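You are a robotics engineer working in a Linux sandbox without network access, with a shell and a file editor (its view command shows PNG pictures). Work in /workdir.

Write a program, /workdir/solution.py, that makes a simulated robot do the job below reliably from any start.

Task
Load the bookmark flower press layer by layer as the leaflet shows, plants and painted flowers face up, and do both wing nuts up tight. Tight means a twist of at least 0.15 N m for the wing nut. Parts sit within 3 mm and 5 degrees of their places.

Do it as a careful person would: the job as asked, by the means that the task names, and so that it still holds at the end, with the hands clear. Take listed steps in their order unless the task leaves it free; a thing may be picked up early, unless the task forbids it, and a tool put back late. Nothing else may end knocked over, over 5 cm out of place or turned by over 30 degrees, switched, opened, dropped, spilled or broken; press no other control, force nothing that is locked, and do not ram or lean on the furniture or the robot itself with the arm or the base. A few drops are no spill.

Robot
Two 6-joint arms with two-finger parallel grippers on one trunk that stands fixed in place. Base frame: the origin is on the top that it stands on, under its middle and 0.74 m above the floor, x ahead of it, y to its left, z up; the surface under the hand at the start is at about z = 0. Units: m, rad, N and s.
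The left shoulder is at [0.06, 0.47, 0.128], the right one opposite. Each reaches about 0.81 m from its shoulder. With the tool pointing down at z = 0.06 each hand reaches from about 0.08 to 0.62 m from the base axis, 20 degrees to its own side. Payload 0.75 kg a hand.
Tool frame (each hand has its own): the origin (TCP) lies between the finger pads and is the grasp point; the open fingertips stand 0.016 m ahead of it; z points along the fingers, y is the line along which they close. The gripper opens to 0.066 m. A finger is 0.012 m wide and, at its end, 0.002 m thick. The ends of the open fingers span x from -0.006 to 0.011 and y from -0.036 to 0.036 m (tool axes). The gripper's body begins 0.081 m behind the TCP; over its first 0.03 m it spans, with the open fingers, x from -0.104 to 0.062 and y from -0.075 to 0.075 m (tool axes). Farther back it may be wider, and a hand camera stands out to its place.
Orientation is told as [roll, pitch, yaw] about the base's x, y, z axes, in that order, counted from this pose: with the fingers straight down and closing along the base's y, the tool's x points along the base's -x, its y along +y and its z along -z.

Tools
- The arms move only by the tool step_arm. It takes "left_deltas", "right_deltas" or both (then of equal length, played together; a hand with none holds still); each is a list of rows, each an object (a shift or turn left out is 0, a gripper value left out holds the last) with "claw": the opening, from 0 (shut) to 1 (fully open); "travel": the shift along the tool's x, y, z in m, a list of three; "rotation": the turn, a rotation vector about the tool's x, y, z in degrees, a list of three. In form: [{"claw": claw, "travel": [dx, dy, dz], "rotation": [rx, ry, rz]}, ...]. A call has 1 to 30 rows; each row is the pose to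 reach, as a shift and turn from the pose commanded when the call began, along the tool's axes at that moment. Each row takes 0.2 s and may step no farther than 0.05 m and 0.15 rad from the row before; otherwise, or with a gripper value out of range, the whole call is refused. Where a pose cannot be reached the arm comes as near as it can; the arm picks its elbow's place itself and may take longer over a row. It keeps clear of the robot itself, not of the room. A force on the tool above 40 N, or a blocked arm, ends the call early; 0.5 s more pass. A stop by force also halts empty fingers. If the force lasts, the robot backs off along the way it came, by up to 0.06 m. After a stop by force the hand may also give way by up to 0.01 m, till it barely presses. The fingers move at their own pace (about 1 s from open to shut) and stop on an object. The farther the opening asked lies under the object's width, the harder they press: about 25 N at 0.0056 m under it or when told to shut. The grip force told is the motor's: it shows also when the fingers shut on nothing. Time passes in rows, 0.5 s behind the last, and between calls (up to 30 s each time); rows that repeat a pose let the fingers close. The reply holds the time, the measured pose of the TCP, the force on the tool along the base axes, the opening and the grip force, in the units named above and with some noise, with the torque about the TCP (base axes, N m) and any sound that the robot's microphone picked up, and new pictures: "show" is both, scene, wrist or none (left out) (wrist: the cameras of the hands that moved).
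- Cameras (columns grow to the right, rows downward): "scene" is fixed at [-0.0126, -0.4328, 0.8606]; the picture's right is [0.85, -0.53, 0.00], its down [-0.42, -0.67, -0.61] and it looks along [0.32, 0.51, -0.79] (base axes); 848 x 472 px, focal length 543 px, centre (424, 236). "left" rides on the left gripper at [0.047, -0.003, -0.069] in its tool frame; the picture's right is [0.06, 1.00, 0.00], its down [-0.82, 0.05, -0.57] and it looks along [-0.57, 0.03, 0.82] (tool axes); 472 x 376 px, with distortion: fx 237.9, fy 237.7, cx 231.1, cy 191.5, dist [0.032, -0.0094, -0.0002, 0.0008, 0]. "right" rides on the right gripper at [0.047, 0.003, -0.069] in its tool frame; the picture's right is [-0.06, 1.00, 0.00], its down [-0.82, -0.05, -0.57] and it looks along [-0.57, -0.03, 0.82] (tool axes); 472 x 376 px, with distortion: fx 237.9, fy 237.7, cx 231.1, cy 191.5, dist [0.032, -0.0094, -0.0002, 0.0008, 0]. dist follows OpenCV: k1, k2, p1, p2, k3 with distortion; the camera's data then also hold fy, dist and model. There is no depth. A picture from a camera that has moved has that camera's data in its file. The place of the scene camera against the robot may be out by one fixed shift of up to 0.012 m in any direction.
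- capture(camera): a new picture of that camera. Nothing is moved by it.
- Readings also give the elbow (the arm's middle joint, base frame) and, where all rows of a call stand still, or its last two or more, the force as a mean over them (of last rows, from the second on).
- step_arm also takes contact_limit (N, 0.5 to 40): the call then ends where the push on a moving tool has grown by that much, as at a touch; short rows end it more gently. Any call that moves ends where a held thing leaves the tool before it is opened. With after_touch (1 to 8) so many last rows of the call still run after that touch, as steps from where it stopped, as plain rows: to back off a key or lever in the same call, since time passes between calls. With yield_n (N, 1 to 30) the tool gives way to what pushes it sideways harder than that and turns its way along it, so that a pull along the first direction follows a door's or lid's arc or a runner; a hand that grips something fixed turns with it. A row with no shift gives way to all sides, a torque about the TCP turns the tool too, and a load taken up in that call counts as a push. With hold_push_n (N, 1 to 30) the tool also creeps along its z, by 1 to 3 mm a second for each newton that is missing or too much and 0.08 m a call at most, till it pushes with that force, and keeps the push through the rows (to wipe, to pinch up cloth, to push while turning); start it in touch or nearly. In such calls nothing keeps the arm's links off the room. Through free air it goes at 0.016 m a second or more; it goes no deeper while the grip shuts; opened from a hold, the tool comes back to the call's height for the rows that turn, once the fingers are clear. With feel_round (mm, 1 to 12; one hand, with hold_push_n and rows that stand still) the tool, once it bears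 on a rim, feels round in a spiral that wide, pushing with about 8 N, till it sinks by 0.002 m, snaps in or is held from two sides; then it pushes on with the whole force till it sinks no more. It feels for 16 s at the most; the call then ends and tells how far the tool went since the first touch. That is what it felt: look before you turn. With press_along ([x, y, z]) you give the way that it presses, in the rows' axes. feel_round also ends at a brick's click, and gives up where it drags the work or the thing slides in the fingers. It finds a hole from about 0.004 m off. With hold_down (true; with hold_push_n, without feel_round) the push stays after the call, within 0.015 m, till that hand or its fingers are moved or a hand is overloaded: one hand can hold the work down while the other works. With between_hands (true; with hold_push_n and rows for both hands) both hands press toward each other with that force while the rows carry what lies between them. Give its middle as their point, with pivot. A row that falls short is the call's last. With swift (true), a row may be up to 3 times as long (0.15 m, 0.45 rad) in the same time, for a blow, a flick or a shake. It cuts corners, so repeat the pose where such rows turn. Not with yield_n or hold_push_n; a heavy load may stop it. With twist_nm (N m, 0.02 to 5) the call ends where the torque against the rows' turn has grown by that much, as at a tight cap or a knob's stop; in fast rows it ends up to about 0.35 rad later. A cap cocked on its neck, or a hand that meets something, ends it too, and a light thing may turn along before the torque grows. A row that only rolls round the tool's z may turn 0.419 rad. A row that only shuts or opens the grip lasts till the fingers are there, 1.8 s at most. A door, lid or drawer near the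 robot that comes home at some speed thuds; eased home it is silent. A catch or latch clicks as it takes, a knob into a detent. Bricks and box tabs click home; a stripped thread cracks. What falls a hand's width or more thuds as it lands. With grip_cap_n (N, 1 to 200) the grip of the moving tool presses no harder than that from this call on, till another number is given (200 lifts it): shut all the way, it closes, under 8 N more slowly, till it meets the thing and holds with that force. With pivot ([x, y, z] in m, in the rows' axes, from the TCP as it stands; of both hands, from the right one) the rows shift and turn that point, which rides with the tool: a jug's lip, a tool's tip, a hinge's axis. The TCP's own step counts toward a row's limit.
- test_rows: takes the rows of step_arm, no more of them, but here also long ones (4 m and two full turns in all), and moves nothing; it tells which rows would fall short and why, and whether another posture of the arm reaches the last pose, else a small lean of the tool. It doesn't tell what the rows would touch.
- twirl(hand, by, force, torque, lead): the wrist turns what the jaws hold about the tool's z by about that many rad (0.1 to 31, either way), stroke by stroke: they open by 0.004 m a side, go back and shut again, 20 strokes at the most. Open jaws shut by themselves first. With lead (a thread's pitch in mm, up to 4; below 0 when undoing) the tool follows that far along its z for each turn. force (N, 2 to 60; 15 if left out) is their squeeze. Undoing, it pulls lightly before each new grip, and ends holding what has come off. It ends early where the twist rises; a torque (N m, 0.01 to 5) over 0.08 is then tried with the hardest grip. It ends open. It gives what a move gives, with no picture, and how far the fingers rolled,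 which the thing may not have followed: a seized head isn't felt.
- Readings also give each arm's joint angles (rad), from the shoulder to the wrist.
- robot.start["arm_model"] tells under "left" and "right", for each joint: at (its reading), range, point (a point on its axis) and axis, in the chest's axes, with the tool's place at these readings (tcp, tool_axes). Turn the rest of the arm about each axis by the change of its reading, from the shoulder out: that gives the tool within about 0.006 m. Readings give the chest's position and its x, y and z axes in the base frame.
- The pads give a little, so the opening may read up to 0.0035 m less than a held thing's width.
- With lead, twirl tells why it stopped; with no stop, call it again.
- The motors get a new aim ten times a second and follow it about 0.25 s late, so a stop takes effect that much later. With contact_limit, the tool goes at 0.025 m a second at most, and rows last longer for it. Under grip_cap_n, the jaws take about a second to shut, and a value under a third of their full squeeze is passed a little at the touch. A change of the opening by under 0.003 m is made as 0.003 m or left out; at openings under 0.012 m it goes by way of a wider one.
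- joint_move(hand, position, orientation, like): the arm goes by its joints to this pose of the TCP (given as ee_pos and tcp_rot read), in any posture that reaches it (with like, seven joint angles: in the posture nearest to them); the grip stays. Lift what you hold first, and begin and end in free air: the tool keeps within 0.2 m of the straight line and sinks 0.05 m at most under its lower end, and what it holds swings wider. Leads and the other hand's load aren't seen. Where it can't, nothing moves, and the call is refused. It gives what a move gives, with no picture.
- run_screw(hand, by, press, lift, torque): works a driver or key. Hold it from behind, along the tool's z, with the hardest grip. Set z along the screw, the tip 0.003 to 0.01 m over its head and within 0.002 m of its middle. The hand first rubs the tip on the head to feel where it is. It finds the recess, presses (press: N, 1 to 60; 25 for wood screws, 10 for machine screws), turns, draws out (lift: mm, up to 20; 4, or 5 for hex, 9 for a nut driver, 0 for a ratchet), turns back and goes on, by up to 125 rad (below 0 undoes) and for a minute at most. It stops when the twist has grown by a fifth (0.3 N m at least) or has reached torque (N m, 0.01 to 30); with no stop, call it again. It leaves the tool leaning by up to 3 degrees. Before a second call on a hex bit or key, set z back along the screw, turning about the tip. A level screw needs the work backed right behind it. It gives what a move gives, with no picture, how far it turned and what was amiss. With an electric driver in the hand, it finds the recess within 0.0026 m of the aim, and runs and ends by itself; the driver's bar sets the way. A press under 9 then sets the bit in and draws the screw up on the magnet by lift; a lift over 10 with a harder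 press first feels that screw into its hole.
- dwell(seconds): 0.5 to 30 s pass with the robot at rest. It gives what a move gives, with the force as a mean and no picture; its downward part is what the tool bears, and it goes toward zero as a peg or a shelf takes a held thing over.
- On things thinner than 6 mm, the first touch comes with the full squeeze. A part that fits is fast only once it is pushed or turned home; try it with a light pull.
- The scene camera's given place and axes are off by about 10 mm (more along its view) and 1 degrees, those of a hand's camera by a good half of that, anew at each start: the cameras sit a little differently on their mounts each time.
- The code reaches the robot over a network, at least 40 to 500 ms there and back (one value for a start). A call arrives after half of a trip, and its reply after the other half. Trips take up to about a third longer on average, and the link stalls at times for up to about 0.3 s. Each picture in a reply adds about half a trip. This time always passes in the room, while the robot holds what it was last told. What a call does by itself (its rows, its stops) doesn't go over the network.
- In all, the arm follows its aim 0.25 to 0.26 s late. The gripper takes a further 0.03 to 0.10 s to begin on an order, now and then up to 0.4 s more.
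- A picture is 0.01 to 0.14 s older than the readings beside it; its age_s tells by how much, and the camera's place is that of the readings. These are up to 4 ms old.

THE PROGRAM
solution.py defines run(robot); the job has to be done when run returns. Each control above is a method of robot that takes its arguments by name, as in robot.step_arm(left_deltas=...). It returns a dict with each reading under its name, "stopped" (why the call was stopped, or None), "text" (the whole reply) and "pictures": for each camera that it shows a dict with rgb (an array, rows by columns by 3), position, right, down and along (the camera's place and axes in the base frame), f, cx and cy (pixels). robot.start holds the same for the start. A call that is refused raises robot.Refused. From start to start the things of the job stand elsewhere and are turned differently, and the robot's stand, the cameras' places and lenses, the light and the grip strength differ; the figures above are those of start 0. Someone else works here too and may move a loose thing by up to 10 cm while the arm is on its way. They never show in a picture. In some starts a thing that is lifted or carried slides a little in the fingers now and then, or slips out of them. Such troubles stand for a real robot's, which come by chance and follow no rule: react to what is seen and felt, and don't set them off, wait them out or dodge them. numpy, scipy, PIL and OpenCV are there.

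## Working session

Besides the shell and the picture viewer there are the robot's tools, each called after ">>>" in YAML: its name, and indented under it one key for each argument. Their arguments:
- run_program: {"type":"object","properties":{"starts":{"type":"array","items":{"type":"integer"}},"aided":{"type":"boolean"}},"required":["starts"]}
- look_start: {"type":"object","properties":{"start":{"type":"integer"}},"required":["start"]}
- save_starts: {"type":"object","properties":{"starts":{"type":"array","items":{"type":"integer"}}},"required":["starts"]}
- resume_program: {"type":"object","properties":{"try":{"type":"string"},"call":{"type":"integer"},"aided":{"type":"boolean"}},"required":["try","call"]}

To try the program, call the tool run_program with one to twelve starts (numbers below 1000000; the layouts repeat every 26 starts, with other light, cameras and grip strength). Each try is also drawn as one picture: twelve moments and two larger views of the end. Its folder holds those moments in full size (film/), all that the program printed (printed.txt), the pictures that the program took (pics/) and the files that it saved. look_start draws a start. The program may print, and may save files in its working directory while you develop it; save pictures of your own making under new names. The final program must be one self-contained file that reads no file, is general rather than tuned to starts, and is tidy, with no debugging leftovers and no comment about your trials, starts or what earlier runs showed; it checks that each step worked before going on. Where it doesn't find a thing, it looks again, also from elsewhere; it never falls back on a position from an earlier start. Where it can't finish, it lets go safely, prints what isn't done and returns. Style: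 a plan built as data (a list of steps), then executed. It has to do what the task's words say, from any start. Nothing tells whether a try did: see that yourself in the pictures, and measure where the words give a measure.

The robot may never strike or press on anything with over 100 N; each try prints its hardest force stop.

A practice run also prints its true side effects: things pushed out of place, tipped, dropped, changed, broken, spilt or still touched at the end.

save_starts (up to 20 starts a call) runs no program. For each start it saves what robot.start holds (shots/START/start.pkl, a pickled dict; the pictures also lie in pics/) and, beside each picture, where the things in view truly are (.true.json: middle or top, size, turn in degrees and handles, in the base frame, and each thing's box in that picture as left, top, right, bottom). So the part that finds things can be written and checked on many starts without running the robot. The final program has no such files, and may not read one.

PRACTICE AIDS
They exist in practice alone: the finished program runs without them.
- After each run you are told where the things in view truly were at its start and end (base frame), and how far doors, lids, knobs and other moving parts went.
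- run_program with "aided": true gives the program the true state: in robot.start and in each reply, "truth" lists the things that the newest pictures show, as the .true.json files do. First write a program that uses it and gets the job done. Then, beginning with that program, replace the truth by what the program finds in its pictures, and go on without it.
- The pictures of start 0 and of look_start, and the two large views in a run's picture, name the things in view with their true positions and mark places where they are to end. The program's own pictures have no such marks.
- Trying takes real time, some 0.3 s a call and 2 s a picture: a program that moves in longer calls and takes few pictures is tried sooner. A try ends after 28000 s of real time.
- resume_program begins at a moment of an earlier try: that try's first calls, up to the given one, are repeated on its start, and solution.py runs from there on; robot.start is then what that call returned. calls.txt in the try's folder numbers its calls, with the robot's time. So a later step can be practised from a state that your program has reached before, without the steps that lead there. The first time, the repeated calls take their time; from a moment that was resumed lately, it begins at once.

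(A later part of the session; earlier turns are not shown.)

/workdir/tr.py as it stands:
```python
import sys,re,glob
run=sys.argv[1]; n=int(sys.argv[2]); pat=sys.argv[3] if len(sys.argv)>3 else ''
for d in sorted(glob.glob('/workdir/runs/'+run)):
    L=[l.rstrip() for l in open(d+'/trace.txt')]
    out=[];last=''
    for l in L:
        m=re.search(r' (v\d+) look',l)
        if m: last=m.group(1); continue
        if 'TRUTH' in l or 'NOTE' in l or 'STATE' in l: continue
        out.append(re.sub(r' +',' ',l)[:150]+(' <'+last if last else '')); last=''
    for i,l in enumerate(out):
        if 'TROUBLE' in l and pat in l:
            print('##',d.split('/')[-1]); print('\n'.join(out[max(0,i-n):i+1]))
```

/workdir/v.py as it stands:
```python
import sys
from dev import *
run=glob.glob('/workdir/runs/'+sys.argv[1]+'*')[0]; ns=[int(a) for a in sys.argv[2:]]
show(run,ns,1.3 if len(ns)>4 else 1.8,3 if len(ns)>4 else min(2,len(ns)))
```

>>> run_program:
  starts: [26,31,32,33,34,35,37,39,42,44,45,48]
  aided: true

```text
start 26: the program ran to its end; ended at 1249 s after 502 calls; force stops 0; side effects: none; picture: runs/024_start26/film.png
truly, at the start (base frame, m): corrugated card middle [0.275, 0.29, 0.019], turned -90.0 degrees; pansy sheet middle [0.37, -0.22, 0.019], turned -90.0 degrees; pink blotter middle [0.465, 0.29, 0.019], turned -90.0 degrees; corrugated card middle [0.465, -0.22, 0.019], turned -90.0 degrees; fern sheet middle [0.37, 0.29, 0.019], turned -90.0 degrees; pink blotter middle [0.275, -0.22, 0.019], turned -90.0 degrees; painted top board middle [0.47, 0.035, 0.014], turned -90.0 degrees; washer middle [0.26, 0.06, 0.018], turned -90.0 degrees; washer middle [0.26, 0.01, 0.018], turned -90.0 degrees; wing nut middle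 [0.28, 0.118, 0.015], turned -43.0 degrees; wing nut middle [0.139, -0.1, 0.007], turned -124.0 degrees; pink t-shirt middle [0.311, -0.507, 0.032], its own corners (two of the hem, then the upper outer ends) [[0.209, -0.534, 0.002], [0.298, -0.549, 0.001], [0.384, -0.579, 0.003], [0.273, -0.414, 0.001]], the middle of its top edge [0.407, -0.473, 0.009], 23% lying open; coloured pencil middle [0.631, 0.511, 0.09], turned -160.0 degrees; press base middle [0.36, 0.035, 0.038], turned -90.0 degrees; blue project board middle [0.375, 0.035, 0.009], turned -90.0 degrees; coloured pencil middle [0.663, 0.497, 0.084], turned -70.0 degrees
truly, at the end (base frame, m): corrugated card middle [0.359, 0.039, 0.025], turned -89.0 degrees; pansy sheet middle [0.359, 0.039, 0.029], turned -89.0 degrees; corrugated card middle [0.359, 0.039, 0.037], turned -89.0 degrees; fern sheet middle [0.359, 0.038, 0.041], turned -89.0 degrees; pink blotter middle [0.359, 0.039, 0.033], turned -89.0 degrees; painted top board middle [0.359, 0.038, 0.053], turned -90.0 degrees; washer middle [0.358, 0.121, 0.059], turned -133.0 degrees; washer middle [0.36, -0.045, 0.059], turned -45.0 degrees; wing nut middle [0.359, -0.045, 0.069], turned -54.0 degrees; wing nut middle [0.358, 0.121, 0.069], turned 145.0 degrees; pink t-shirt middle [0.311, -0.507, 0.032], its own corners (two of the hem, then the upper outer ends) [[0.209, -0.534, 0.002], [0.298, -0.549, 0.001], [0.384, -0.579, 0.003], [0.273, -0.414, 0.001]], the middle of its top edge [0.407, -0.473, 0.009], 23% lying open; coloured pencil middle [0.631, 0.511, 0.09], turned -160.0 degrees; coloured pencil middle [0.663, 0.497, 0.084], turned -70.0 degrees; coloured pencil middle [0.648, 0.54, 0.073], turned 110.0 degrees; press base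 middle [0.359, 0.038, 0.038], turned -90.0 degrees; pencil pot middle [0.655, 0.52, 0.05], turned -90.0 degrees
wing nut: the wing nut has tipped in the fingers
The right wing nut is tight with 0.40 N m.
The left wing nut is tight with 0.60 N m.

start 31: the program ran to its end; ended at 1131 s after 454 calls; force stops 0; side effects: none; picture: runs/024_start31/film.png
truly, at the start (base frame, m): corrugated card middle [0.275, 0.24, 0.019], turned -90.0 degrees; pansy sheet middle [0.37, -0.27, 0.019], turned -90.0 degrees; pink blotter middle [0.465, 0.24, 0.019], turned -90.0 degrees; corrugated card middle [0.465, -0.27, 0.019], turned -90.0 degrees; fern sheet middle [0.37, 0.24, 0.019], turned -90.0 degrees; pink blotter middle [0.275, -0.27, 0.019], turned -90.0 degrees; painted top board middle [0.461, -0.003, 0.014], turned -72.0 degrees; washer middle [0.26, 0.01, 0.018], turned -90.0 degrees; washer middle [0.26, -0.04, 0.018], turned -90.0 degrees; wing nut middle [0.222, 0.06, 0.015], turned -39.0 degrees; wing nut middle [0.238, -0.147, 0.015], turned -8.0 degrees; press base middle [0.36, -0.015, 0.038], turned -90.0 degrees; blue project board middle [0.375, -0.015, 0.009], turned -90.0 degrees; coloured pencil middle [0.631, 0.461, 0.09], turned -160.0 degrees; coloured pencil middle [0.663, 0.447, 0.084], turned -70.0 degrees; coloured pencil middle [0.647, 0.491, 0.073], turned 110.0 degrees
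truly, at the end (base frame, m): corrugated card middle [0.363, -0.016, 0.025], turned -91.0 degrees; pansy sheet middle [0.363, -0.016, 0.029], turned -91.0 degrees; corrugated card middle [0.363, -0.016, 0.037], turned -91.0 degrees; fern sheet middle [0.362, -0.016, 0.041], turned -91.0 degrees; pink blotter middle [0.362, -0.016, 0.033], turned -91.0 degrees; painted top board middle [0.363, -0.017, 0.053], turned -91.0 degrees; washer middle [0.365, 0.066, 0.059], turned -138.0 degrees; washer middle [0.363, -0.1, 0.059], turned -46.0 degrees; wing nut middle [0.364, 0.066, 0.069], turned 169.0 degrees; wing nut middle [0.362, -0.1, 0.069], turned 110.0 degrees; pink t-shirt middle [0.311, -0.557, 0.032], its own corners (two of the hem, then the upper outer ends) [[0.21, -0.584, 0.002], [0.298, -0.598, 0.001], [0.384, -0.629, 0.003], [0.273, -0.463, 0.001]], the middle of its top edge [0.407, -0.523, 0.009], 23% lying open; coloured pencil middle [0.631, 0.461, 0.09], turned -160.0 degrees; coloured pencil middle [0.663, 0.447, 0.084], turned -70.0 degrees; press base middle [0.363, -0.017, 0.038], turned -91.0 degrees; pencil pot middle [0.655, 0.47, 0.05], turned -90.0 degrees; blue project board middle [0.375, -0.015, 0.009], turned -90.0 degrees
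The right wing nut is tight with 0.49 N m.
The left wing nut is tight with 0.54 N m.

start 32: the program ran to its end; ended at 1265 s after 558 calls; force stops 0; side effects: none; picture: runs/024_start32/film.png
truly, at the start (base frame, m): corrugated card middle [0.275, 0.24, 0.019], turned -90.0 degrees; pansy sheet middle [0.37, -0.27, 0.019], turned -90.0 degrees; pink blotter middle [0.465, 0.24, 0.019], turned -90.0 degrees; corrugated card middle [0.465, -0.27, 0.019], turned -90.0 degrees; fern sheet middle [0.37, 0.24, 0.019], turned -90.0 degrees; pink blotter middle [0.275, -0.27, 0.019], turned -90.0 degrees; painted top board middle [0.47, -0.015, 0.014], turned -90.0 degrees; washer middle [0.26, 0.01, 0.018], turned -90.0 degrees; washer middle [0.26, -0.04, 0.018], turned -90.0 degrees; wing nut middle [0.225, 0.086, 0.015], turned 177.0 degrees; wing nut middle [0.165, -0.134, 0.007], turned 46.0 degrees; press base middle [0.36, -0.015, 0.038], turned -90.0 degrees; blue project board middle [0.375, -0.015, 0.009], turned -90.0 degrees; leaflet middle [0.635, -0.015, 0.133], turned -90.0 degrees
truly, at the end (base frame, m): corrugated card middle [0.363, -0.016, 0.025], turned -92.0 degrees; pansy sheet middle [0.362, -0.016, 0.029], turned -92.0 degrees; pink blotter middle [0.362, -0.017, 0.045], turned -92.0 degrees; corrugated card middle [0.362, -0.016, 0.037], turned -92.0 degrees; fern sheet middle [0.362, -0.017, 0.041], turned -92.0 degrees; pink blotter middle [0.362, -0.016, 0.033], turned -92.0 degrees; painted top board middle [0.362, -0.016, 0.053], turned -92.0 degrees; washer middle [0.365, 0.067, 0.059], turned -137.0 degrees; washer middle [0.359, -0.099, 0.059], turned -48.0 degrees; wing nut middle [0.358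, -0.099, 0.069], turned -78.0 degrees; wing nut middle [0.365, 0.067, 0.069], turned 138.0 degrees; pink t-shirt middle [0.311, -0.557, 0.032], its own corners (two of the hem, then the upper outer ends) [[0.209, -0.584, 0.002], [0.298, -0.599, 0.001], [0.384, -0.629, 0.003], [0.273, -0.464, 0.001]], the middle of its top edge [0.407, -0.523, 0.009], 23% lying open; coloured pencil middle [0.631, 0.461, 0.09], turned -160.0 degrees; coloured pencil middle [0.663, 0.447, 0.084], turned -70.0 degrees; coloured pencil middle [0.648, 0.49, 0.073], turned 110.0 degrees; press base middle [0.362, -0.016, 0.038], turned -92.0 degrees
blotter: the blotter does not lie in its place
wing nut: the wing nut has tipped in the fingers
The right wing nut is tight with 0.53 N m.
The left wing nut is tight with 0.53 N m.

start 33: the program ran to its end; ended at 1187 s after 550 calls; force stops 0; side effects: none; picture: runs/024_start33/film.png
truly, at the start (base frame, m): corrugated card middle [0.275, 0.24, 0.019], turned -90.0 degrees; pansy sheet middle [0.37, -0.27, 0.019], turned -90.0 degrees; pink blotter middle [0.465, 0.24, 0.019], turned -90.0 degrees; corrugated card middle [0.465, -0.27, 0.019], turned -90.0 degrees; fern sheet middle [0.37, 0.24, 0.019], turned -90.0 degrees; pink blotter middle [0.275, -0.27, 0.019], turned -90.0 degrees; painted top board middle [0.443, 0.013, 0.014], turned 88.0 degrees; washer middle [0.26, 0.01, 0.018], turned -90.0 degrees; washer middle [0.26, -0.04, 0.018], turned -90.0 degrees; wing nut middle [0.225, 0.075, 0.015], turned 16.0 degrees; wing nut middle [0.249, -0.144, 0.015], turned -153.0 degrees; press base middle [0.36, -0.015, 0.038], turned -90.0 degrees; blue project board middle [0.375, -0.015, 0.009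], turned -90.0 degrees; coloured pencil middle [0.631, 0.461, 0.09], turned -160.0 degrees; leaflet middle [0.635, -0.015, 0.133], turned -90.0 degrees; coloured pencil middle [0.663, 0.447, 0.084], turned -70.0 degrees
truly, at the end (base frame, m): corrugated card middle [0.359, -0.014, 0.025], turned -92.0 degrees; pansy sheet middle [0.359, -0.015, 0.029], turned -92.0 degrees; pink blotter middle [0.359, -0.016, 0.045], turned -92.0 degrees; corrugated card middle [0.359, -0.016, 0.037], turned -92.0 degrees; fern sheet middle [0.359, -0.015, 0.041], turned -92.0 degrees; pink blotter middle [0.36, -0.016, 0.033], turned -92.0 degrees; painted top board middle [0.36, -0.016, 0.053], turned 88.0 degrees; washer middle [0.363, 0.068, 0.059], turned -137.0 degrees; washer middle [0.357, -0.098, 0.059], turned -48.0 degrees; wing nut middle [0.363, 0.068, 0.069], turned 26.0 degrees; wing nut middle [0.357, -0.098, 0.069], turned 145.0 degrees; pink t-shirt middle [0.311, -0.557, 0.032], its own corners (two of the hem, then the upper outer ends) [[0.21, -0.584, 0.002], [0.298, -0.598, 0.001], [0.384, -0.629, 0.003], [0.273, -0.463, 0.001]], the middle of its top edge [0.407, -0.523, 0.009], 23% lying open; coloured pencil middle [0.631, 0.461, 0.09], turned -160.0 degrees; coloured pencil middle [0.663, 0.447, 0.084], turned -70.0 degrees; press base middle [0.36, -0.015, 0.038], turned -92.0 degrees; pencil pot middle [0.655, 0.47, 0.05], turned -90.0 degrees
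The right wing nut is tight with 0.57 N m.
wing nut: the right arm stopped: stopped in row 6 (right hand): the held thing left the tool; the commanded pose is now the measured one
The left wing nut is tight with 0.48 N m.

start 34: the program ran to its end; ended at 821 s after 446 calls; force stops 0; side effects: none; picture: runs/024_start34/film.png
truly, at the start (base frame, m): corrugated card middle [0.275, 0.24, 0.019], turned -90.0 degrees; pansy sheet middle [0.37, -0.27, 0.019], turned -90.0 degrees; pink blotter middle [0.465, 0.24, 0.019], turned -90.0 degrees; corrugated card middle [0.465, -0.27, 0.019], turned -90.0 degrees; fern sheet middle [0.37, 0.24, 0.019], turned -90.0 degrees; pink blotter middle [0.275, -0.27, 0.019], turned -90.0 degrees; painted top board middle [0.486, 0.004, 0.014], turned 92.0 degrees; washer middle [0.26, 0.01, 0.018], turned -90.0 degrees; washer middle [0.26, -0.04, 0.018], turned -90.0 degrees; wing nut middle [0.129, 0.147, 0.007], turned 3.0 degrees; wing nut middle [0.158, -0.125, 0.007], turned 58.0 degrees; press base middle [0.36, -0.015, 0.038], turned -90.0 degrees; blue project board middle [0.375, -0.015, 0.009], turned -90.0 degrees; leaflet middle [0.635, -0.015, 0.133], turned -90.0 degrees; coloured pencil middle [0.631, 0.461, 0.09], turned -160.0 degrees; coloured pencil middle [0.663, 0.447, 0.084], turned -70.0 degrees
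truly, at the end (base frame, m): corrugated card middle [0.361, -0.014, 0.025], turned -92.0 degrees; pansy sheet middle [0.361, -0.014, 0.029], turned -92.0 degrees; corrugated card middle [0.361, -0.015, 0.037], turned -91.0 degrees; fern sheet middle [0.361, -0.014, 0.041], turned -92.0 degrees; pink blotter middle [0.36, -0.015, 0.033], turned -91.0 degrees; painted top board middle [0.361, -0.014, 0.053], turned 88.0 degrees; washer middle [0.364, 0.069, 0.059], turned -137.0 degrees; washer middle [0.36, -0.097, 0.059], turned -46.0 degrees; wing nut middle [0.364, 0.069, 0.069], turned -163.0 degrees; wing nut middle [0.359, -0.097, 0.069], turned -32.0 degrees; pink t-shirt middle [0.311, -0.557, 0.032], its own corners (two of the hem, then the upper outer ends) [[0.209, -0.584, 0.002], [0.298, -0.599, 0.001], [0.384, -0.629, 0.003], [0.273, -0.464, 0.001]], the middle of its top edge [0.407, -0.523, 0.009], 23% lying open; coloured pencil middle [0.631, 0.461, 0.09], turned -160.0 degrees; coloured pencil middle [0.663, 0.447, 0.084], turned -70.0 degrees; press base middle [0.361, -0.014, 0.038], turned -92.0 degrees; blue project board middle [0.375, -0.015, 0.009], turned -90.0 degrees; pencil pot middle [0.655, 0.47, 0.05], turned -90.0 degrees
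The right wing nut is tight with 0.44 N m.
The left wing nut is tight with 0.41 N m.

start 35: the program ran to its end; ended at 909 s after 451 calls; force stops 0; side effects: none; picture: runs/024_start35/film.png
truly, at the start (base frame, m): corrugated card middle [0.275, 0.24, 0.019], turned -90.0 degrees; pansy sheet middle [0.37, -0.27, 0.019], turned -90.0 degrees; pink blotter middle [0.465, 0.24, 0.019], turned -90.0 degrees; corrugated card middle [0.465, -0.27, 0.019], turned -90.0 degrees; fern sheet middle [0.37, 0.24, 0.019], turned -90.0 degrees; pink blotter middle [0.275, -0.27, 0.019], turned -90.0 degrees; painted top board middle [0.47, -0.015, 0.014], turned -90.0 degrees; washer middle [0.26, 0.01, 0.018], turned -90.0 degrees; washer middle [0.26, -0.04, 0.018], turned -90.0 degrees; wing nut middle [0.203, 0.048, 0.009], turned 80.0 degrees; wing nut middle [0.141, -0.143, 0.007], turned 48.0 degrees; press base middle [0.36, -0.015, 0.038], turned -90.0 degrees; blue project board middle [0.375, -0.015, 0.009], turned -90.0 degrees; leaflet middle [0.635, -0.015, 0.133], turned -90.0 degrees; coloured pencil middle [0.631, 0.461, 0.09], turned -160.0 degrees; coloured pencil middle [0.663, 0.447, 0.084], turned -70.0 degrees
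truly, at the end (base frame, m): corrugated card middle [0.363, -0.014, 0.025], turned -91.0 degrees; pansy sheet middle [0.362, -0.014, 0.029], turned -91.0 degrees; corrugated card middle [0.361, -0.015, 0.037], turned -91.0 degrees; fern sheet middle [0.361, -0.014, 0.041], turned -91.0 degrees; pink blotter middle [0.362, -0.014, 0.033], turned -91.0 degrees; painted top board middle [0.362, -0.015, 0.053], turned -91.0 degrees; washer middle [0.363, 0.069, 0.059], turned -136.0 degrees; washer middle [0.361, -0.097, 0.059], turned -47.0 degrees; wing nut middle [0.363, 0.069, 0.069], turned -13.0 degrees; wing nut middle [0.36, -0.097, 0.069], turned -56.0 degrees; pink t-shirt middle [0.311, -0.557, 0.032], its own corners (two of the hem, then the upper outer ends) [[0.209, -0.584, 0.002], [0.298, -0.599, 0.001], [0.384, -0.629, 0.003], [0.273, -0.464, 0.001]], the middle of its top edge [0.407, -0.523, 0.009], 23% lying open; coloured pencil middle [0.631, 0.461, 0.09], turned -160.0 degrees; coloured pencil middle [0.663, 0.447, 0.084], turned -70.0 degrees; press base middle [0.362, -0.014, 0.038], turned -91.0 degrees; pencil pot middle [0.655, 0.47, 0.05], turned -90.0 degrees; blue project board middle [0.375, -0.015, 0.009], turned -90.0 degrees
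pansy sheet: the right arm stopped: stopped in row 6 (right hand): the held thing left the tool; the commanded pose is now the measured one
The right wing nut is tight with 0.45 N m.
The left wing nut is tight with 0.46 N m.

start 37: the program ran to its end; ended at 1447 s after 552 calls; force stops 0; side effects: none; picture: runs/024_start37/film.png
truly, at the start (base frame, m): corrugated card middle [0.275, 0.24, 0.019], turned -90.0 degrees; pansy sheet middle [0.37, -0.27, 0.019], turned -90.0 degrees; pink blotter middle [0.465, 0.24, 0.019], turned -90.0 degrees; corrugated card middle [0.465, -0.27, 0.019], turned -90.0 degrees; fern sheet middle [0.37, 0.24, 0.019], turned -90.0 degrees; pink blotter middle [0.275, -0.27, 0.019], turned -90.0 degrees; painted top board middle [0.47, -0.015, 0.014], turned -90.0 degrees; washer middle [0.26, 0.01, 0.018], turned -90.0 degrees; washer middle [0.26, -0.04, 0.018], turned -90.0 degrees; wing nut middle [0.201, 0.046, 0.007], turned -88.0 degrees; wing nut middle [0.217, -0.217, 0.015], turned -62.0 degrees; press base middle [0.36, -0.015, 0.038], turned -90.0 degrees; blue project board middle [0.375, -0.015, 0.009], turned -90.0 degrees; leaflet middle [0.635, -0.015, 0.133], turned -90.0 degrees; coloured pencil middle [0.631, 0.461, 0.09], turned -160.0 degrees; coloured pencil middle [0.663, 0.447, 0.084], turned -70.0 degrees
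truly, at the end (base frame, m): corrugated card middle [0.367, -0.014, 0.025], turned -90.0 degrees; pansy sheet middle [0.367, -0.013, 0.029], turned -90.0 degrees; corrugated card middle [0.368, -0.013, 0.037], turned -90.0 degrees; pink blotter middle [0.367, -0.013, 0.033], turned -90.0 degrees; painted top board middle [0.367, -0.013, 0.053], turned -90.0 degrees; washer middle [0.367, 0.069, 0.059], turned -137.0 degrees; washer middle [0.368, -0.096, 0.059], turned -45.0 degrees; wing nut middle [0.367, -0.096, 0.069], turned 155.0 degrees; wing nut middle [0.366, 0.07, 0.069], turned 171.0 degrees; pink t-shirt middle [0.311, -0.557, 0.032], its own corners (two of the hem, then the upper outer ends) [[0.209, -0.584, 0.002], [0.298, -0.599, 0.001], [0.384, -0.629, 0.003], [0.273, -0.464, 0.001]], the middle of its top edge [0.407, -0.523, 0.009], 23% lying open; coloured pencil middle [0.631, 0.461, 0.09], turned -160.0 degrees; coloured pencil middle [0.663, 0.447, 0.084], turned -70.0 degrees; coloured pencil middle [0.648, 0.49, 0.073], turned 110.0 degrees; press base middle [0.367, -0.013, 0.038], turned -90.0 degrees; pencil pot middle [0.655, 0.47, 0.05], turned -90.0 degrees; blue project board middle [0.375, -0.015, 0.009], turned -90.0 degrees
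wing nut: the left arm stopped: stopped in row 4 (left hand): the held thing left the tool; the commanded pose is now the measured one
wing nut: a wing nut lies where no hand can get over it
wing nut: the right arm stopped: stopped in row 9 (right hand): the held thing left the tool; the commanded pose is now the measured one
The right wing nut is tight with 0.50 N m.
wing nut: a wing nut lies where no hand can get over it
wing nut: the right arm stopped: stopped in row 1 (right hand): the held thing left the tool; the commanded pose is now the measured one
The left wing nut is tight with 0.49 N m.

start 39: the program ran to its end; ended at 1179 s after 547 calls; force stops 0; side effects: none; picture: runs/024_start39/film.png
truly, at the start (base frame, m): corrugated card middle [0.275, 0.24, 0.019], turned -90.0 degrees; pansy sheet middle [0.37, -0.27, 0.019], turned -90.0 degrees; pink blotter middle [0.465, 0.24, 0.019], turned -90.0 degrees; corrugated card middle [0.465, -0.27, 0.019], turned -90.0 degrees; fern sheet middle [0.37, 0.24, 0.019], turned -90.0 degrees; pink blotter middle [0.275, -0.27, 0.019], turned -90.0 degrees; painted top board middle [0.467, -0.056, 0.014], turned 98.0 degrees; washer middle [0.26, 0.01, 0.018], turned -90.0 degrees; washer middle [0.26, -0.04, 0.018], turned -90.0 degrees; wing nut middle [0.275, 0.11, 0.015], turned 17.0 degrees; wing nut middle [0.266, -0.125, 0.015], turned 165.0 degrees; press base middle [0.36, -0.015, 0.038], turned -90.0 degrees; blue project board middle [0.375, -0.015, 0.009], turned -90.0 degrees; leaflet middle [0.635, -0.015, 0.133], turned -90.0 degrees
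truly, at the end (base frame, m): corrugated card middle [0.367, -0.016, 0.025], turned -90.0 degrees; pansy sheet middle [0.367, -0.016, 0.029], turned -90.0 degrees; corrugated card middle [0.367, -0.016, 0.037], turned -90.0 degrees; pink blotter middle [0.366, -0.014, 0.033], turned -91.0 degrees; painted top board middle [0.365, -0.016, 0.053], turned 90.0 degrees; washer middle [0.366, 0.068, 0.059], turned -134.0 degrees; washer middle [0.366, -0.098, 0.059], turned -46.0 degrees; wing nut middle [0.366, 0.068, 0.069], turned 23.0 degrees; wing nut middle [0.366, -0.098, 0.069], turned -36.0 degrees; pink t-shirt middle [0.311, -0.557, 0.032], its own corners (two of the hem, then the upper outer ends) [[0.21, -0.584, 0.002], [0.298, -0.598, 0.001], [0.384, -0.629, 0.003], [0.273, -0.463, 0.001]], the middle of its top edge [0.407, -0.523, 0.009], 23% lying open; coloured pencil middle [0.631, 0.461, 0.09], turned -160.0 degrees; coloured pencil middle [0.663, 0.447, 0.084], turned -70.0 degrees; coloured pencil middle [0.647, 0.491, 0.073], turned 110.0 degrees; press base middle [0.366, -0.015, 0.038], turned -90.0 degrees; pencil pot middle [0.655, 0.47, 0.05], turned -90.0 degrees; blue project board middle [0.375, -0.015, 0.009], turned -90.0 degrees
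The right wing nut is tight with 0.50 N m.
The left wing nut is tight with 0.76 N m.

start 42: the program ran to its end; ended at 1296 s after 623 calls; force stops 0; side effects: none; picture: runs/024_start42/film.png
truly, at the start (base frame, m): corrugated card middle [0.275, 0.24, 0.019], turned -90.0 degrees; pansy sheet middle [0.37, -0.27, 0.019], turned -90.0 degrees; pink blotter middle [0.465, 0.24, 0.019], turned -90.0 degrees; corrugated card middle [0.465, -0.27, 0.019], turned -90.0 degrees; fern sheet middle [0.37, 0.24, 0.019], turned -90.0 degrees; pink blotter middle [0.275, -0.27, 0.019], turned -90.0 degrees; painted top board middle [0.47, -0.015, 0.014], turned -90.0 degrees; washer middle [0.26, 0.01, 0.018], turned -90.0 degrees; washer middle [0.26, -0.04, 0.018], turned -90.0 degrees; wing nut middle [0.198, 0.073, 0.007], turned -123.0 degrees; wing nut middle [0.309, -0.145, 0.015], turned -169.0 degrees; press base middle [0.36, -0.015, 0.038], turned -90.0 degrees; blue project board middle [0.375, -0.015, 0.009], turned -90.0 degrees; coloured pencil middle [0.631, 0.461, 0.09], turned -160.0 degrees; leaflet middle [0.635, -0.015, 0.133], turned -90.0 degrees; coloured pencil middle [0.663, 0.447, 0.084], turned -70.0 degrees
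truly, at the end (base frame, m): corrugated card middle [0.356, -0.021, 0.025], turned -93.0 degrees; pansy sheet middle [0.357, -0.021, 0.029], turned -93.0 degrees; corrugated card middle [0.357, -0.022, 0.037], turned -93.0 degrees; fern sheet middle [0.356, -0.021, 0.041], turned -93.0 degrees; pink blotter middle [0.357, -0.021, 0.033], turned -93.0 degrees; painted top board middle [0.357, -0.021, 0.053], turned -93.0 degrees; washer middle [0.36, 0.062, 0.059], turned -129.0 degrees; washer middle [0.353, -0.103, 0.059], turned 13.0 degrees; wing nut middle [0.36, 0.063, 0.069], turned 165.0 degrees; wing nut middle [0.353, -0.103, 0.069], turned -97.0 degrees; pink t-shirt middle [0.311, -0.557, 0.032], its own corners (two of the hem, then the upper outer ends) [[0.209, -0.584, 0.002], [0.298, -0.599, 0.001], [0.384, -0.629, 0.003], [0.273, -0.464, 0.001]], the middle of its top edge [0.407, -0.523, 0.009], 23% lying open; coloured pencil middle [0.631, 0.461, 0.09], turned -160.0 degrees; coloured pencil middle [0.663, 0.447, 0.084], turned -70.0 degrees; coloured pencil middle [0.648, 0.49, 0.073], turned 110.0 degrees; press base middle [0.356, -0.02, 0.038], turned -93.0 degrees; pencil pot middle [0.655, 0.47, 0.05], turned -90.0 degrees
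wing nut: the right arm stopped: stopped in row 7 (right hand): the held thing left the tool; the commanded pose is now the measured one
The right wing nut is tight with 0.45 N m.
The left wing nut is tight with 0.46 N m.

start 44: the program ran to its end; ended at 1279 s after 550 calls; force stops 0; side effects: none; picture: runs/024_start44/film.png
truly, at the start (base frame, m): corrugated card middle [0.275, 0.24, 0.019], turned -90.0 degrees; pansy sheet middle [0.37, -0.27, 0.019], turned -90.0 degrees; pink blotter middle [0.465, 0.24, 0.019], turned -90.0 degrees; corrugated card middle [0.465, -0.27, 0.019], turned -90.0 degrees; fern sheet middle [0.37, 0.24, 0.019], turned -90.0 degrees; pink blotter middle [0.275, -0.27, 0.019], turned -90.0 degrees; painted top board middle [0.47, -0.015, 0.014], turned -90.0 degrees; washer middle [0.26, 0.01, 0.018], turned -90.0 degrees; washer middle [0.26, -0.04, 0.018], turned -90.0 degrees; wing nut middle [0.294, 0.049, 0.015], turned 175.0 degrees; wing nut middle [0.195, -0.079, 0.007], turned 10.0 degrees; press base middle [0.36, -0.015, 0.038], turned -90.0 degrees; blue project board middle [0.375, -0.015, 0.009], turned -90.0 degrees; coloured pencil middle [0.631, 0.461, 0.09], turned -160.0 degrees; leaflet middle [0.635, -0.015, 0.133], turned -90.0 degrees; coloured pencil middle [0.663, 0.447, 0.084], turned -70.0 degrees
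truly, at the end (base frame, m): corrugated card middle [0.366, -0.015, 0.025], turned -91.0 degrees; pansy sheet middle [0.367, -0.016, 0.029], turned -91.0 degrees; fern sheet middle [0.366, -0.017, 0.041], turned -91.0 degrees; pink blotter middle [0.368, -0.016, 0.033], turned -91.0 degrees; painted top board middle [0.367, -0.016, 0.053], turned -91.0 degrees; washer middle [0.368, 0.067, 0.059], turned -136.0 degrees; washer middle [0.366, -0.099, 0.059], turned -50.0 degrees; wing nut middle [0.368, 0.067, 0.069], turned 138.0 degrees; wing nut middle [0.365, -0.099, 0.069], turned -101.0 degrees; pink t-shirt middle [0.311, -0.557, 0.032], its own corners (two of the hem, then the upper outer ends) [[0.209, -0.584, 0.002], [0.298, -0.599, 0.001], [0.384, -0.629, 0.003], [0.273, -0.464, 0.001]], the middle of its top edge [0.407, -0.523, 0.009], 23% lying open; coloured pencil middle [0.631, 0.461, 0.09], turned -160.0 degrees; coloured pencil middle [0.663, 0.447, 0.084], turned -70.0 degrees; coloured pencil middle [0.648, 0.49, 0.073], turned 110.0 degrees; press base middle [0.367, -0.016, 0.038], turned -91.0 degrees; pencil pot middle [0.655, 0.47, 0.05], turned -90.0 degrees; blue project board middle [0.375, -0.015, 0.009], turned -90.0 degrees
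blotter: the blotter does not lie in its place
wing nut: the fingers did not close on the part
The right wing nut is tight with 0.58 N m.
The left wing nut is tight with 0.45 N m.

start 45: the program ran to its end; ended at 708 s after 229 calls; force stops 0; side effects: none; picture: runs/024_start45/film.png
truly, at the start (base frame, m): corrugated card middle [0.275, 0.34, 0.019], turned -90.0 degrees; pansy sheet middle [0.37, -0.17, 0.019], turned -90.0 degrees; pink blotter middle [0.465, 0.34, 0.019], turned -90.0 degrees; corrugated card middle [0.465, -0.17, 0.019], turned -90.0 degrees; fern sheet middle [0.37, 0.34, 0.019], turned -90.0 degrees; pink blotter middle [0.275, -0.17, 0.019], turned -90.0 degrees; painted top board middle [0.47, 0.085, 0.014], turned -90.0 degrees; washer middle [0.26, 0.11, 0.018], turned -90.0 degrees; washer middle [0.26, 0.06, 0.018], turned -90.0 degrees; wing nut middle [0.236, 0.214, 0.015], turned -54.0 degrees; wing nut middle [0.077, 0.07, 0.007], turned 103.0 degrees; press base middle [0.36, 0.085, 0.038], turned -90.0 degrees; blue project board middle [0.375, 0.085, 0.009], turned -90.0 degrees; coloured pencil middle [0.631, 0.561, 0.09], turned -160.0 degrees; coloured pencil middle [0.663, 0.547, 0.084], turned -70.0 degrees; coloured pencil middle [0.648, 0.59, 0.073], turned 110.0 degrees
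truly, at the end (base frame, m): corrugated card middle [0.36, 0.086, 0.025], turned -90.0 degrees; pansy sheet middle [0.371, -0.174, 0.019], turned -90.0 degrees; pink blotter middle [0.465, 0.34, 0.019], turned -90.0 degrees; corrugated card middle [0.465, -0.17, 0.019], turned -90.0 degrees; fern sheet middle [0.37, 0.34, 0.019], turned -90.0 degrees; pink blotter middle [0.275, -0.17, 0.019], turned -90.0 degrees; painted top board middle [0.47, 0.085, 0.014], turned -90.0 degrees; washer middle [0.26, 0.11, 0.018], turned -90.0 degrees; washer middle [0.26, 0.06, 0.018], turned -90.0 degrees; wing nut middle [0.237, 0.213, 0.015], turned -54.0 degrees; wing nut middle [0.077, 0.07, 0.007], turned 103.0 degrees; pink t-shirt middle [0.311, -0.457, 0.032], its own corners (two of the hem, then the upper outer ends) [[0.209, -0.484, 0.002], [0.298, -0.499, 0.001], [0.384, -0.529, 0.003], [0.273, -0.364, 0.001]], the middle of its top edge [0.407, -0.423, 0.009], 23% lying open; coloured pencil middle [0.631, 0.561, 0.09], turned -160.0 degrees; press base middle [0.36, 0.085, 0.038], turned -90.0 degrees; blue project board middle [0.375, 0.085, 0.009], turned -90.0 degrees; coloured pencil middle [0.663, 0.547, 0.084], turned -70.0 degrees
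pansy sheet: the press is not where it was
pansy sheet: the press is not where it was
pansy sheet: the press is not where it was
pansy sheet: the press is not where it was
pansy sheet: the press is not where it was
pansy sheet: the press is not where it was
pansy sheet: the press is not where it was
pansy sheet: the press is not where it was
pansy sheet: the press is not where it was
pansy sheet: the press is not where it was
Stopped, since the pansy sheet did not go into its place. Not done: lay pansy sheet, lay blotter, lay card, lay fern sheet, lay blotter, lay top board, lay washer, lay washer, fasten wing nut, fasten wing nut

start 48: the program ran to its end; ended at 1088 s after 567 calls; force stops 0; side effects: none; picture: runs/024_start48/film.png
truly, at the start (base frame, m): corrugated card middle [0.275, 0.34, 0.019], turned -90.0 degrees; pansy sheet middle [0.37, -0.17, 0.019], turned -90.0 degrees; pink blotter middle [0.465, 0.34, 0.019], turned -90.0 degrees; corrugated card middle [0.465, -0.17, 0.019], turned -90.0 degrees; fern sheet middle [0.37, 0.34, 0.019], turned -90.0 degrees; pink blotter middle [0.275, -0.17, 0.019], turned -90.0 degrees; painted top board middle [0.479, 0.126, 0.014], turned 82.0 degrees; washer middle [0.26, 0.11, 0.018], turned -90.0 degrees; washer middle [0.26, 0.06, 0.018], turned -90.0 degrees; wing nut middle [0.273, 0.162, 0.015], turned 149.0 degrees; wing nut middle [0.26, -0.039, 0.015], turned 165.0 degrees; pink t-shirt middle [0.311, -0.457, 0.032], its own corners (two of the hem, then the upper outer ends) [[0.209, -0.484, 0.002], [0.298, -0.499, 0.001], [0.384, -0.529, 0.003], [0.273, -0.364, 0.001]], the middle of its top edge [0.407, -0.423, 0.009], 23% lying open; press base middle [0.36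, 0.085, 0.038], turned -90.0 degrees; blue project board middle [0.375, 0.085, 0.009], turned -90.0 degrees; coloured pencil middle [0.631, 0.561, 0.09], turned -160.0 degrees; coloured pencil middle [0.663, 0.547, 0.084], turned -70.0 degrees
truly, at the end (base frame, m): corrugated card middle [0.352, 0.082, 0.025], turned -91.0 degrees; pansy sheet middle [0.353, 0.082, 0.029], turned -91.0 degrees; pink blotter middle [0.353, 0.082, 0.033], turned -91.0 degrees; corrugated card middle [0.353, 0.082, 0.037], turned -92.0 degrees; fern sheet middle [0.352, 0.082, 0.041], turned -92.0 degrees; pink blotter middle [0.353, 0.082, 0.045], turned -92.0 degrees; painted top board middle [0.353, 0.082, 0.053], turned 89.0 degrees; washer middle [0.355, 0.165, 0.059], turned -141.0 degrees; washer middle [0.352, -0.002, 0.059], turned -61.0 degrees; wing nut middle [0.355, 0.164, 0.069], turned 117.0 degrees; wing nut middle [0.351, -0.002, 0.069], turned 75.0 degrees; pink t-shirt middle [0.311, -0.457, 0.032], its own corners (two of the hem, then the upper outer ends) [[0.209, -0.484, 0.002], [0.298, -0.499, 0.001], [0.384, -0.529, 0.003], [0.273, -0.364, 0.001]], the middle of its top edge [0.407, -0.423, 0.009], 23% lying open; coloured pencil middle [0.631, 0.561, 0.09], turned -160.0 degrees; coloured pencil middle [0.663, 0.547, 0.084], turned -70.0 degrees; coloured pencil middle [0.648, 0.59, 0.073], turned 110.0 degrees; press base middle [0.353, 0.081, 0.038], turned -91.0 degrees
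washer: the left arm cannot reach [-0.012 -0.086  0.121]
The right wing nut is tight with 0.38 N m.
The left wing nut is tight with 0.45 N m.
```

View /workdir/runs/024_start48/film.png

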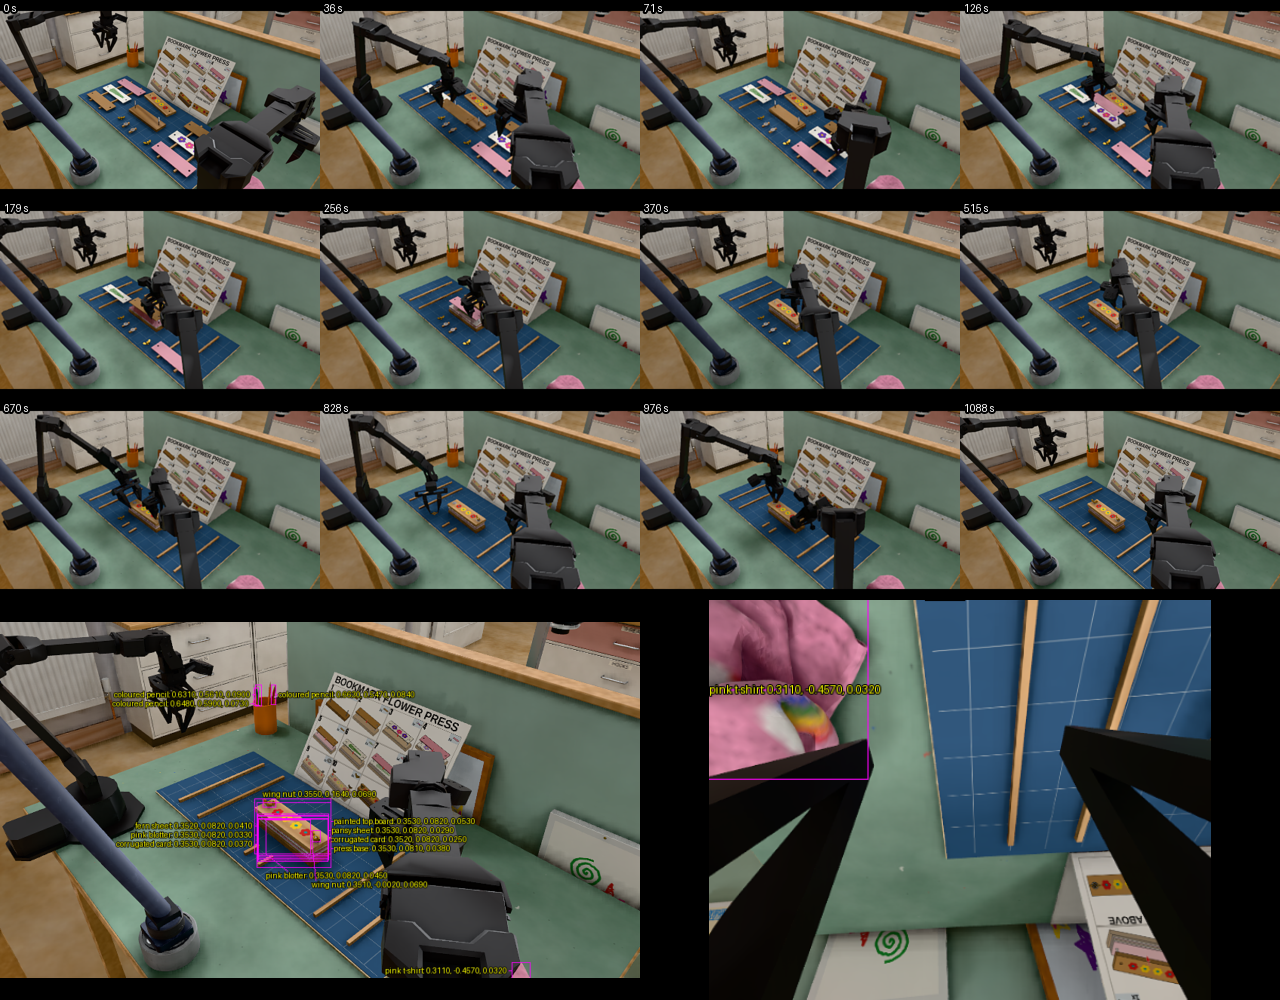

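```bash
cd /workdir; ls runs/024_start48 runs/024_start48/film; python tr.py '024_start45' 7 "press is not" | head -40
```

```text
runs/024_start48:
calls.txt
film
film.png
joints.txt
pics
printed.txt
solution.py
state_1.pkl
state_10.pkl
state_11.pkl
state_2.pkl
state_3.pkl
state_4.pkl
state_5.pkl
state_6.pkl
state_7.pkl
state_8.pkl
state_9.pkl
trace.txt
views

runs/024_start48/film:
00_0s.png
01_36s.png
02_71s.png
03_126s.png
04_179s.png
05_256s.png
06_370s.png
07_515s.png
08_670s.png
09_828s.png
10_976s.png
11_1088s.png
## 024_start45
c35 t67 grasp pansy sheet right [ 0.3 -279.4 23.1] 89.90324366832544 held [-59.6 0. 19.5] cost 1.23 <v14
c36 t68 settle 1 worst 0.49
c37 t69 settle 0 worst 0.50
c38 t71 gripped 0.0533 off [-0.2 0.5 0.4 2. 1.4 -7.6]
c39 t73 held [ 0.6 -0.5 -0.4 -4.4 -1.8 9.7] 0.94 <v15
c40 t76 held [-0. -0.1 0.1 -1.1 -0.3 0.4] 0.95 <v16
c40 t76 press [-18.2 0.6] 0.13 [-18.2 0.6] 89.86 0.00 ['0.00', '0.00']
c40 t76 TROUBLE the press is not where it was
## 024_start45
c54 t132 grasp pansy sheet right [ 0.1 -279.8 23.3] 90.14946497504441 held [-59.6 0. 19.5] cost 1.23 <v23
c55 t133 settle 1 worst 0.67
c56 t135 settle 0 worst 0.25
c57 t136 gripped 0.0533 off [-0.1 -0.9 -0.2 -4. -1.2 -5.4]
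c58 t138 held [ 1.1 -0.4 -0.1 -7. 0.2 8.9] 0.93 <v24
c59 t142 held [ 0.052 -0.019 -0.023 -0.85 -0.288 0.07 ] 0.84 <v25
c59 t142 press [-18.4 -2.3] 0.16 [-18.2 -2.3] 89.87 0.07 ['0.07', '0.00']
c59 t142 TROUBLE the press is not where it was
## 024_start45
c73 t200 grasp pansy sheet right [ -1.6 -279. 23.2] 90.51973693586388 held [-59.6 0. 19.5] cost 1.24 <v32
c74 t202 settle 1 worst 0.91
c77 t205 settle 2 worst 0.96
c78 t207 gripped 0.0533 off [ -0.3 -0.5 0.2 -15.1 -3.6 -3.6]
c79 t208 held [ 0.8 -0.1 0. -12.6 2.4 6.7] 0.95 <v33
c80 t212 held [ 0.1 0. 0. 4.5 0.5 -0.7] 0.93 <v34
c80 t212 press [-18.6 -2.7] 0.16 [-19.1 -2.5] 90.07 0.00 ['0.00', '0.00']
c80 t212 TROUBLE the press is not where it was
## 024_start45
c94 t271 grasp pansy sheet right [ -2.1 -278.8 22.9] 90.99435702226555 held [-59.6 -0. 19.5] cost 1.23 <v41
c95 t272 settle 1 worst 0.23
c98 t276 settle 2 worst 0.97
c99 t278 gripped 0.0533 off [-0.5 1.1 0.7 2.3 -0.9 2.2]
c100 t279 held [-0.4 0. -0.6 5.3 -3.9 4.1] 0.95 <v42
c101 t283 held [-0. 0. -0.1 3.1 -1.3 -0.4] 0.95 <v43
c101 t283 press [-18.3 -3.1] 0.13 [-18.3 -3.1] 90.03 0.00 ['0.00', '0.00']
c101 t283 TROUBLE the press is not where it was
## 024_start45
c115 t341 grasp pansy sheet right [ -1.5 -279.3 23.2] 90.69382932124343 held [-59.6 0. 19.5] cost 1.23 <v50
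c116 t342 settle 1 worst 0.63
c118 t345 settle 1 worst 0.64
```

```bash
cd /workdir && grep -v TRUTH runs/024_start45/trace.txt | cut -c1-210 | sed -n '1,8p;28,66p'; python v.py 024_start45 2 12 13 14 16 17
```

```text
c2 t0 v1 look left n 1198 surprise [-0.3  0.1 -0.3 -0.4 -1.5  0. ] odd 0 tool [-133.2  181.8  214.5]
c2 t0 noted [('card', [-100.0, 255.0, 21.0]), ('blotter', [90.0, 255.0, 21.0]), ('fern sheet', [-5.0, 255.0, 21.0]), ('washer', [-115.0, 25.0, 19.0]), ('washer', [-115.0, -25.0, 19.0])]
c4 t0 v2 look right n 440 surprise [ -4.1   9.9  -3.3 -13.3 -14.3   0.7] odd 19 tool [-135.1 -363.1  216.5]
c4 t0 noted [('card', [91.0, -264.0, 21.0]), ('blotter', [-100.0, -264.0, 25.0]), ('pansy sheet', [-3.0, -264.0, 21.0])]
c4 t0 === STEP ('lay', 'card', 0)
c5 t13 v3 look left n 2024 surprise [-2.5 -1.7 -0.7 -3.8 -5.2 -0.8] odd 2 tool [-43.  128.3 169.8]
c5 t13 noted [('washer', [-115.0, 25.0, 19.0]), ('washer', [-115.0, -25.0, 19.0])]
c6 t18 v4 look left n 1452 surprise [-0.5 -0.1 -0.6  2.6 -0.7 -0.6] odd 2 tool [-97.9 314.6 111.9]
c27 t46 lower [-0.1  0.7 21.6  1.4 -2.3 -7.2] [ 2.8 -2.9  2.7]
c28 t48 lower [ 0.9 -0.6 12.7  2.2 -2.2 -0.4] [ 1.4 -1.1  5. ]
c29 t50 lower [ 0.3  0.5  0.7  2.1 -2.1 -0.7] [ 0.4 -0.5  4.5]
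c31 t53 v11 look left n 1812 surprise [ 0.001 -0.051  0.02   0.109  0.4    0.411] odd 0 tool [-17.   59.5 107.2]
c31 t53 in place? [0.026 0.279 0.    0.226 0.279 0.001] 0.69 ('card', np.False_)
c31 t53 press [-15.1   0.4] 0.68 [-15.2   0.1] 89.95 0.85 ['0.85', '0.85', '0.85']
c31 t53 STATE 1 saved at call 31
c31 t53 === STEP ('lay', 'pansy sheet', 0)
c33 t61 v12 look right n 1079 surprise [ -6.   25.7  -0.8 -14.2   0.    0.5] odd 93 tool [  -3.8 -327.8  107.7]
c33 t61 noted [('card', [96.0, -279.0, 23.0]), ('top board', [98.0, -32.0, 29.0]), ('blotter', [-95.0, -278.0, 21.0]), ('pansy sheet', [1.0, -279.0, 23.0])]
c34 t64 v13 look right n 1093 surprise [ -4.7  26.6  -0.6 -14.8   2.3   1.7] odd 98 tool [   2.8 -341.8  111.3]
c34 t64 noted [('card', [96.0, -279.0, 23.0]), ('top board', [98.0, -32.0, 29.0]), ('blotter', [-94.0, -279.0, 24.0]), ('pansy sheet', [0.0, -279.0, 23.0])]
c35 t67 v14 look right n 995 surprise [ -5.1  26.2  -1.  -12.7   0.6   2. ] odd 90 tool [  -0.2 -341.4   54.4]
c35 t67 grasp pansy sheet right [   0.3 -279.4   23.1] 89.90324366832544 held [-59.6   0.   19.5] cost 1.23
c36 t68 settle 1 worst 0.49
c37 t69 settle 0 worst 0.50
c38 t71 gripped 0.0533 off [-0.2  0.5  0.4  2.   1.4 -7.6]
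c39 t73 v15 look right n 603 surprise [ -5.  -24.2  -0.5 -14.8   1.9   3.2] odd 65 tool [  -1.2 -340.8   52.7]
c39 t73 held [ 0.6 -0.5 -0.4 -4.4 -1.8  9.7] 0.94
c40 t76 v16 look right n 329 surprise [23.  20.3 -2.5 -3.8 -6.1 -2.2] odd 307 tool [-80.5 -62.2  97.3]
c40 t76 held [-0.  -0.1  0.1 -1.1 -0.3  0.4] 0.95
c40 t76 press [-18.2   0.6] 0.13 [-18.2   0.6] 89.86 0.00 ['0.00', '0.00']
c40 t76 TROUBLE the press is not where it was
c47 t94 v17 look left n 1909 surprise [ 0.037 -0.534  0.267  0.833  0.519  0.042] odd 2 tool [-17.4 -45.6 138. ]
c47 t94 press [-15.2   1.1] 0.66 [-15.   -0.1] 90.10 0.77 ['0.77', '0.77', '0.77']
c47 t94 noted [('blotter', [90.0, 254.0, 21.0]), ('fern sheet', [-5.0, 255.0, 21.0]), ('washer', [-115.0, -25.0, 19.0])]
c47 t94 in place? [0.4 1.2 0.  0.1 1.2 0. ] 0.76 ('card', np.False_)
c48 t103 v18 look left n 2122 surprise [-0.425  0.279 -0.111  0.627 -0.028  0.851] odd 1 tool [-39.5 130.6 173.1]
c48 t103 noted [('washer', [-115.0, -25.0, 19.0]), ('washer', [-115.0, 25.0, 19.0])]
c50 t112 v19 look right n 2079 surprise [ 25.8 -25.9  -2.6  -4.4 -28.5  -8.8] odd 151 tool [ -40.3 -128.8  166.3]
c50 t112 noted [('card', [2.0, -21.0, 27.0]), ('washer', [-100.0, -46.0, 19.0]), ('washer', [-100.0, 5.0, 19.0])]
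c51 t118 v20 look right n 904 surprise [-12.3  19.8  -3.7 -29.4 -21.7  -5.7] odd 159 tool [-129.6 -271.1  221. ]
c51 t118 noted [('card', [97.0, -265.0, 19.0]), ('blotter', [-93.0, -266.0, 21.0]), ('pansy sheet', [1.0, -265.0, 21.0]), ('washer', [-109.0, -29.0, 19.0])]
c52 t126 v21 look right n 1091 surprise [ -6.   26.   -0.6 -14.2  -1.2   0.8] odd 72 tool [  -0.1 -327.4  107.9]
c52 t126 noted [('card', [96.0, -279.0, 23.0]), ('top board', [98.0, -33.0, 29.0]), ('blotter', [-94.0, -279.0, 23.0]), ('pansy sheet', [1.0, -280.0, 23.0])]
c53 t129 v22 look right n 1164 surprise [ -4.6  26.6  -0.8 -15.3   2.    1.1] odd 77 tool [   1.2 -342.1  109.6]
c53 t129 noted [('card', [95.0, -279.0, 23.0]), ('top board', [98.0, -32.0, 29.0]), ('blotter', [-95.0, -279.0, 24.0]), ('pansy sheet', [-0.0, -280.0, 24.0])]
c54 t132 v23 look right n 804 surprise [ -5.  -23.9  -0.8 -15.2   2.    2.7] odd 50 tool [   0.  -341.5   55. ]
c54 t132 grasp pansy sheet right [   0.1 -279.8   23.3] 90.14946497504441 held [-59.6   0.   19.5] cost 1.23
```

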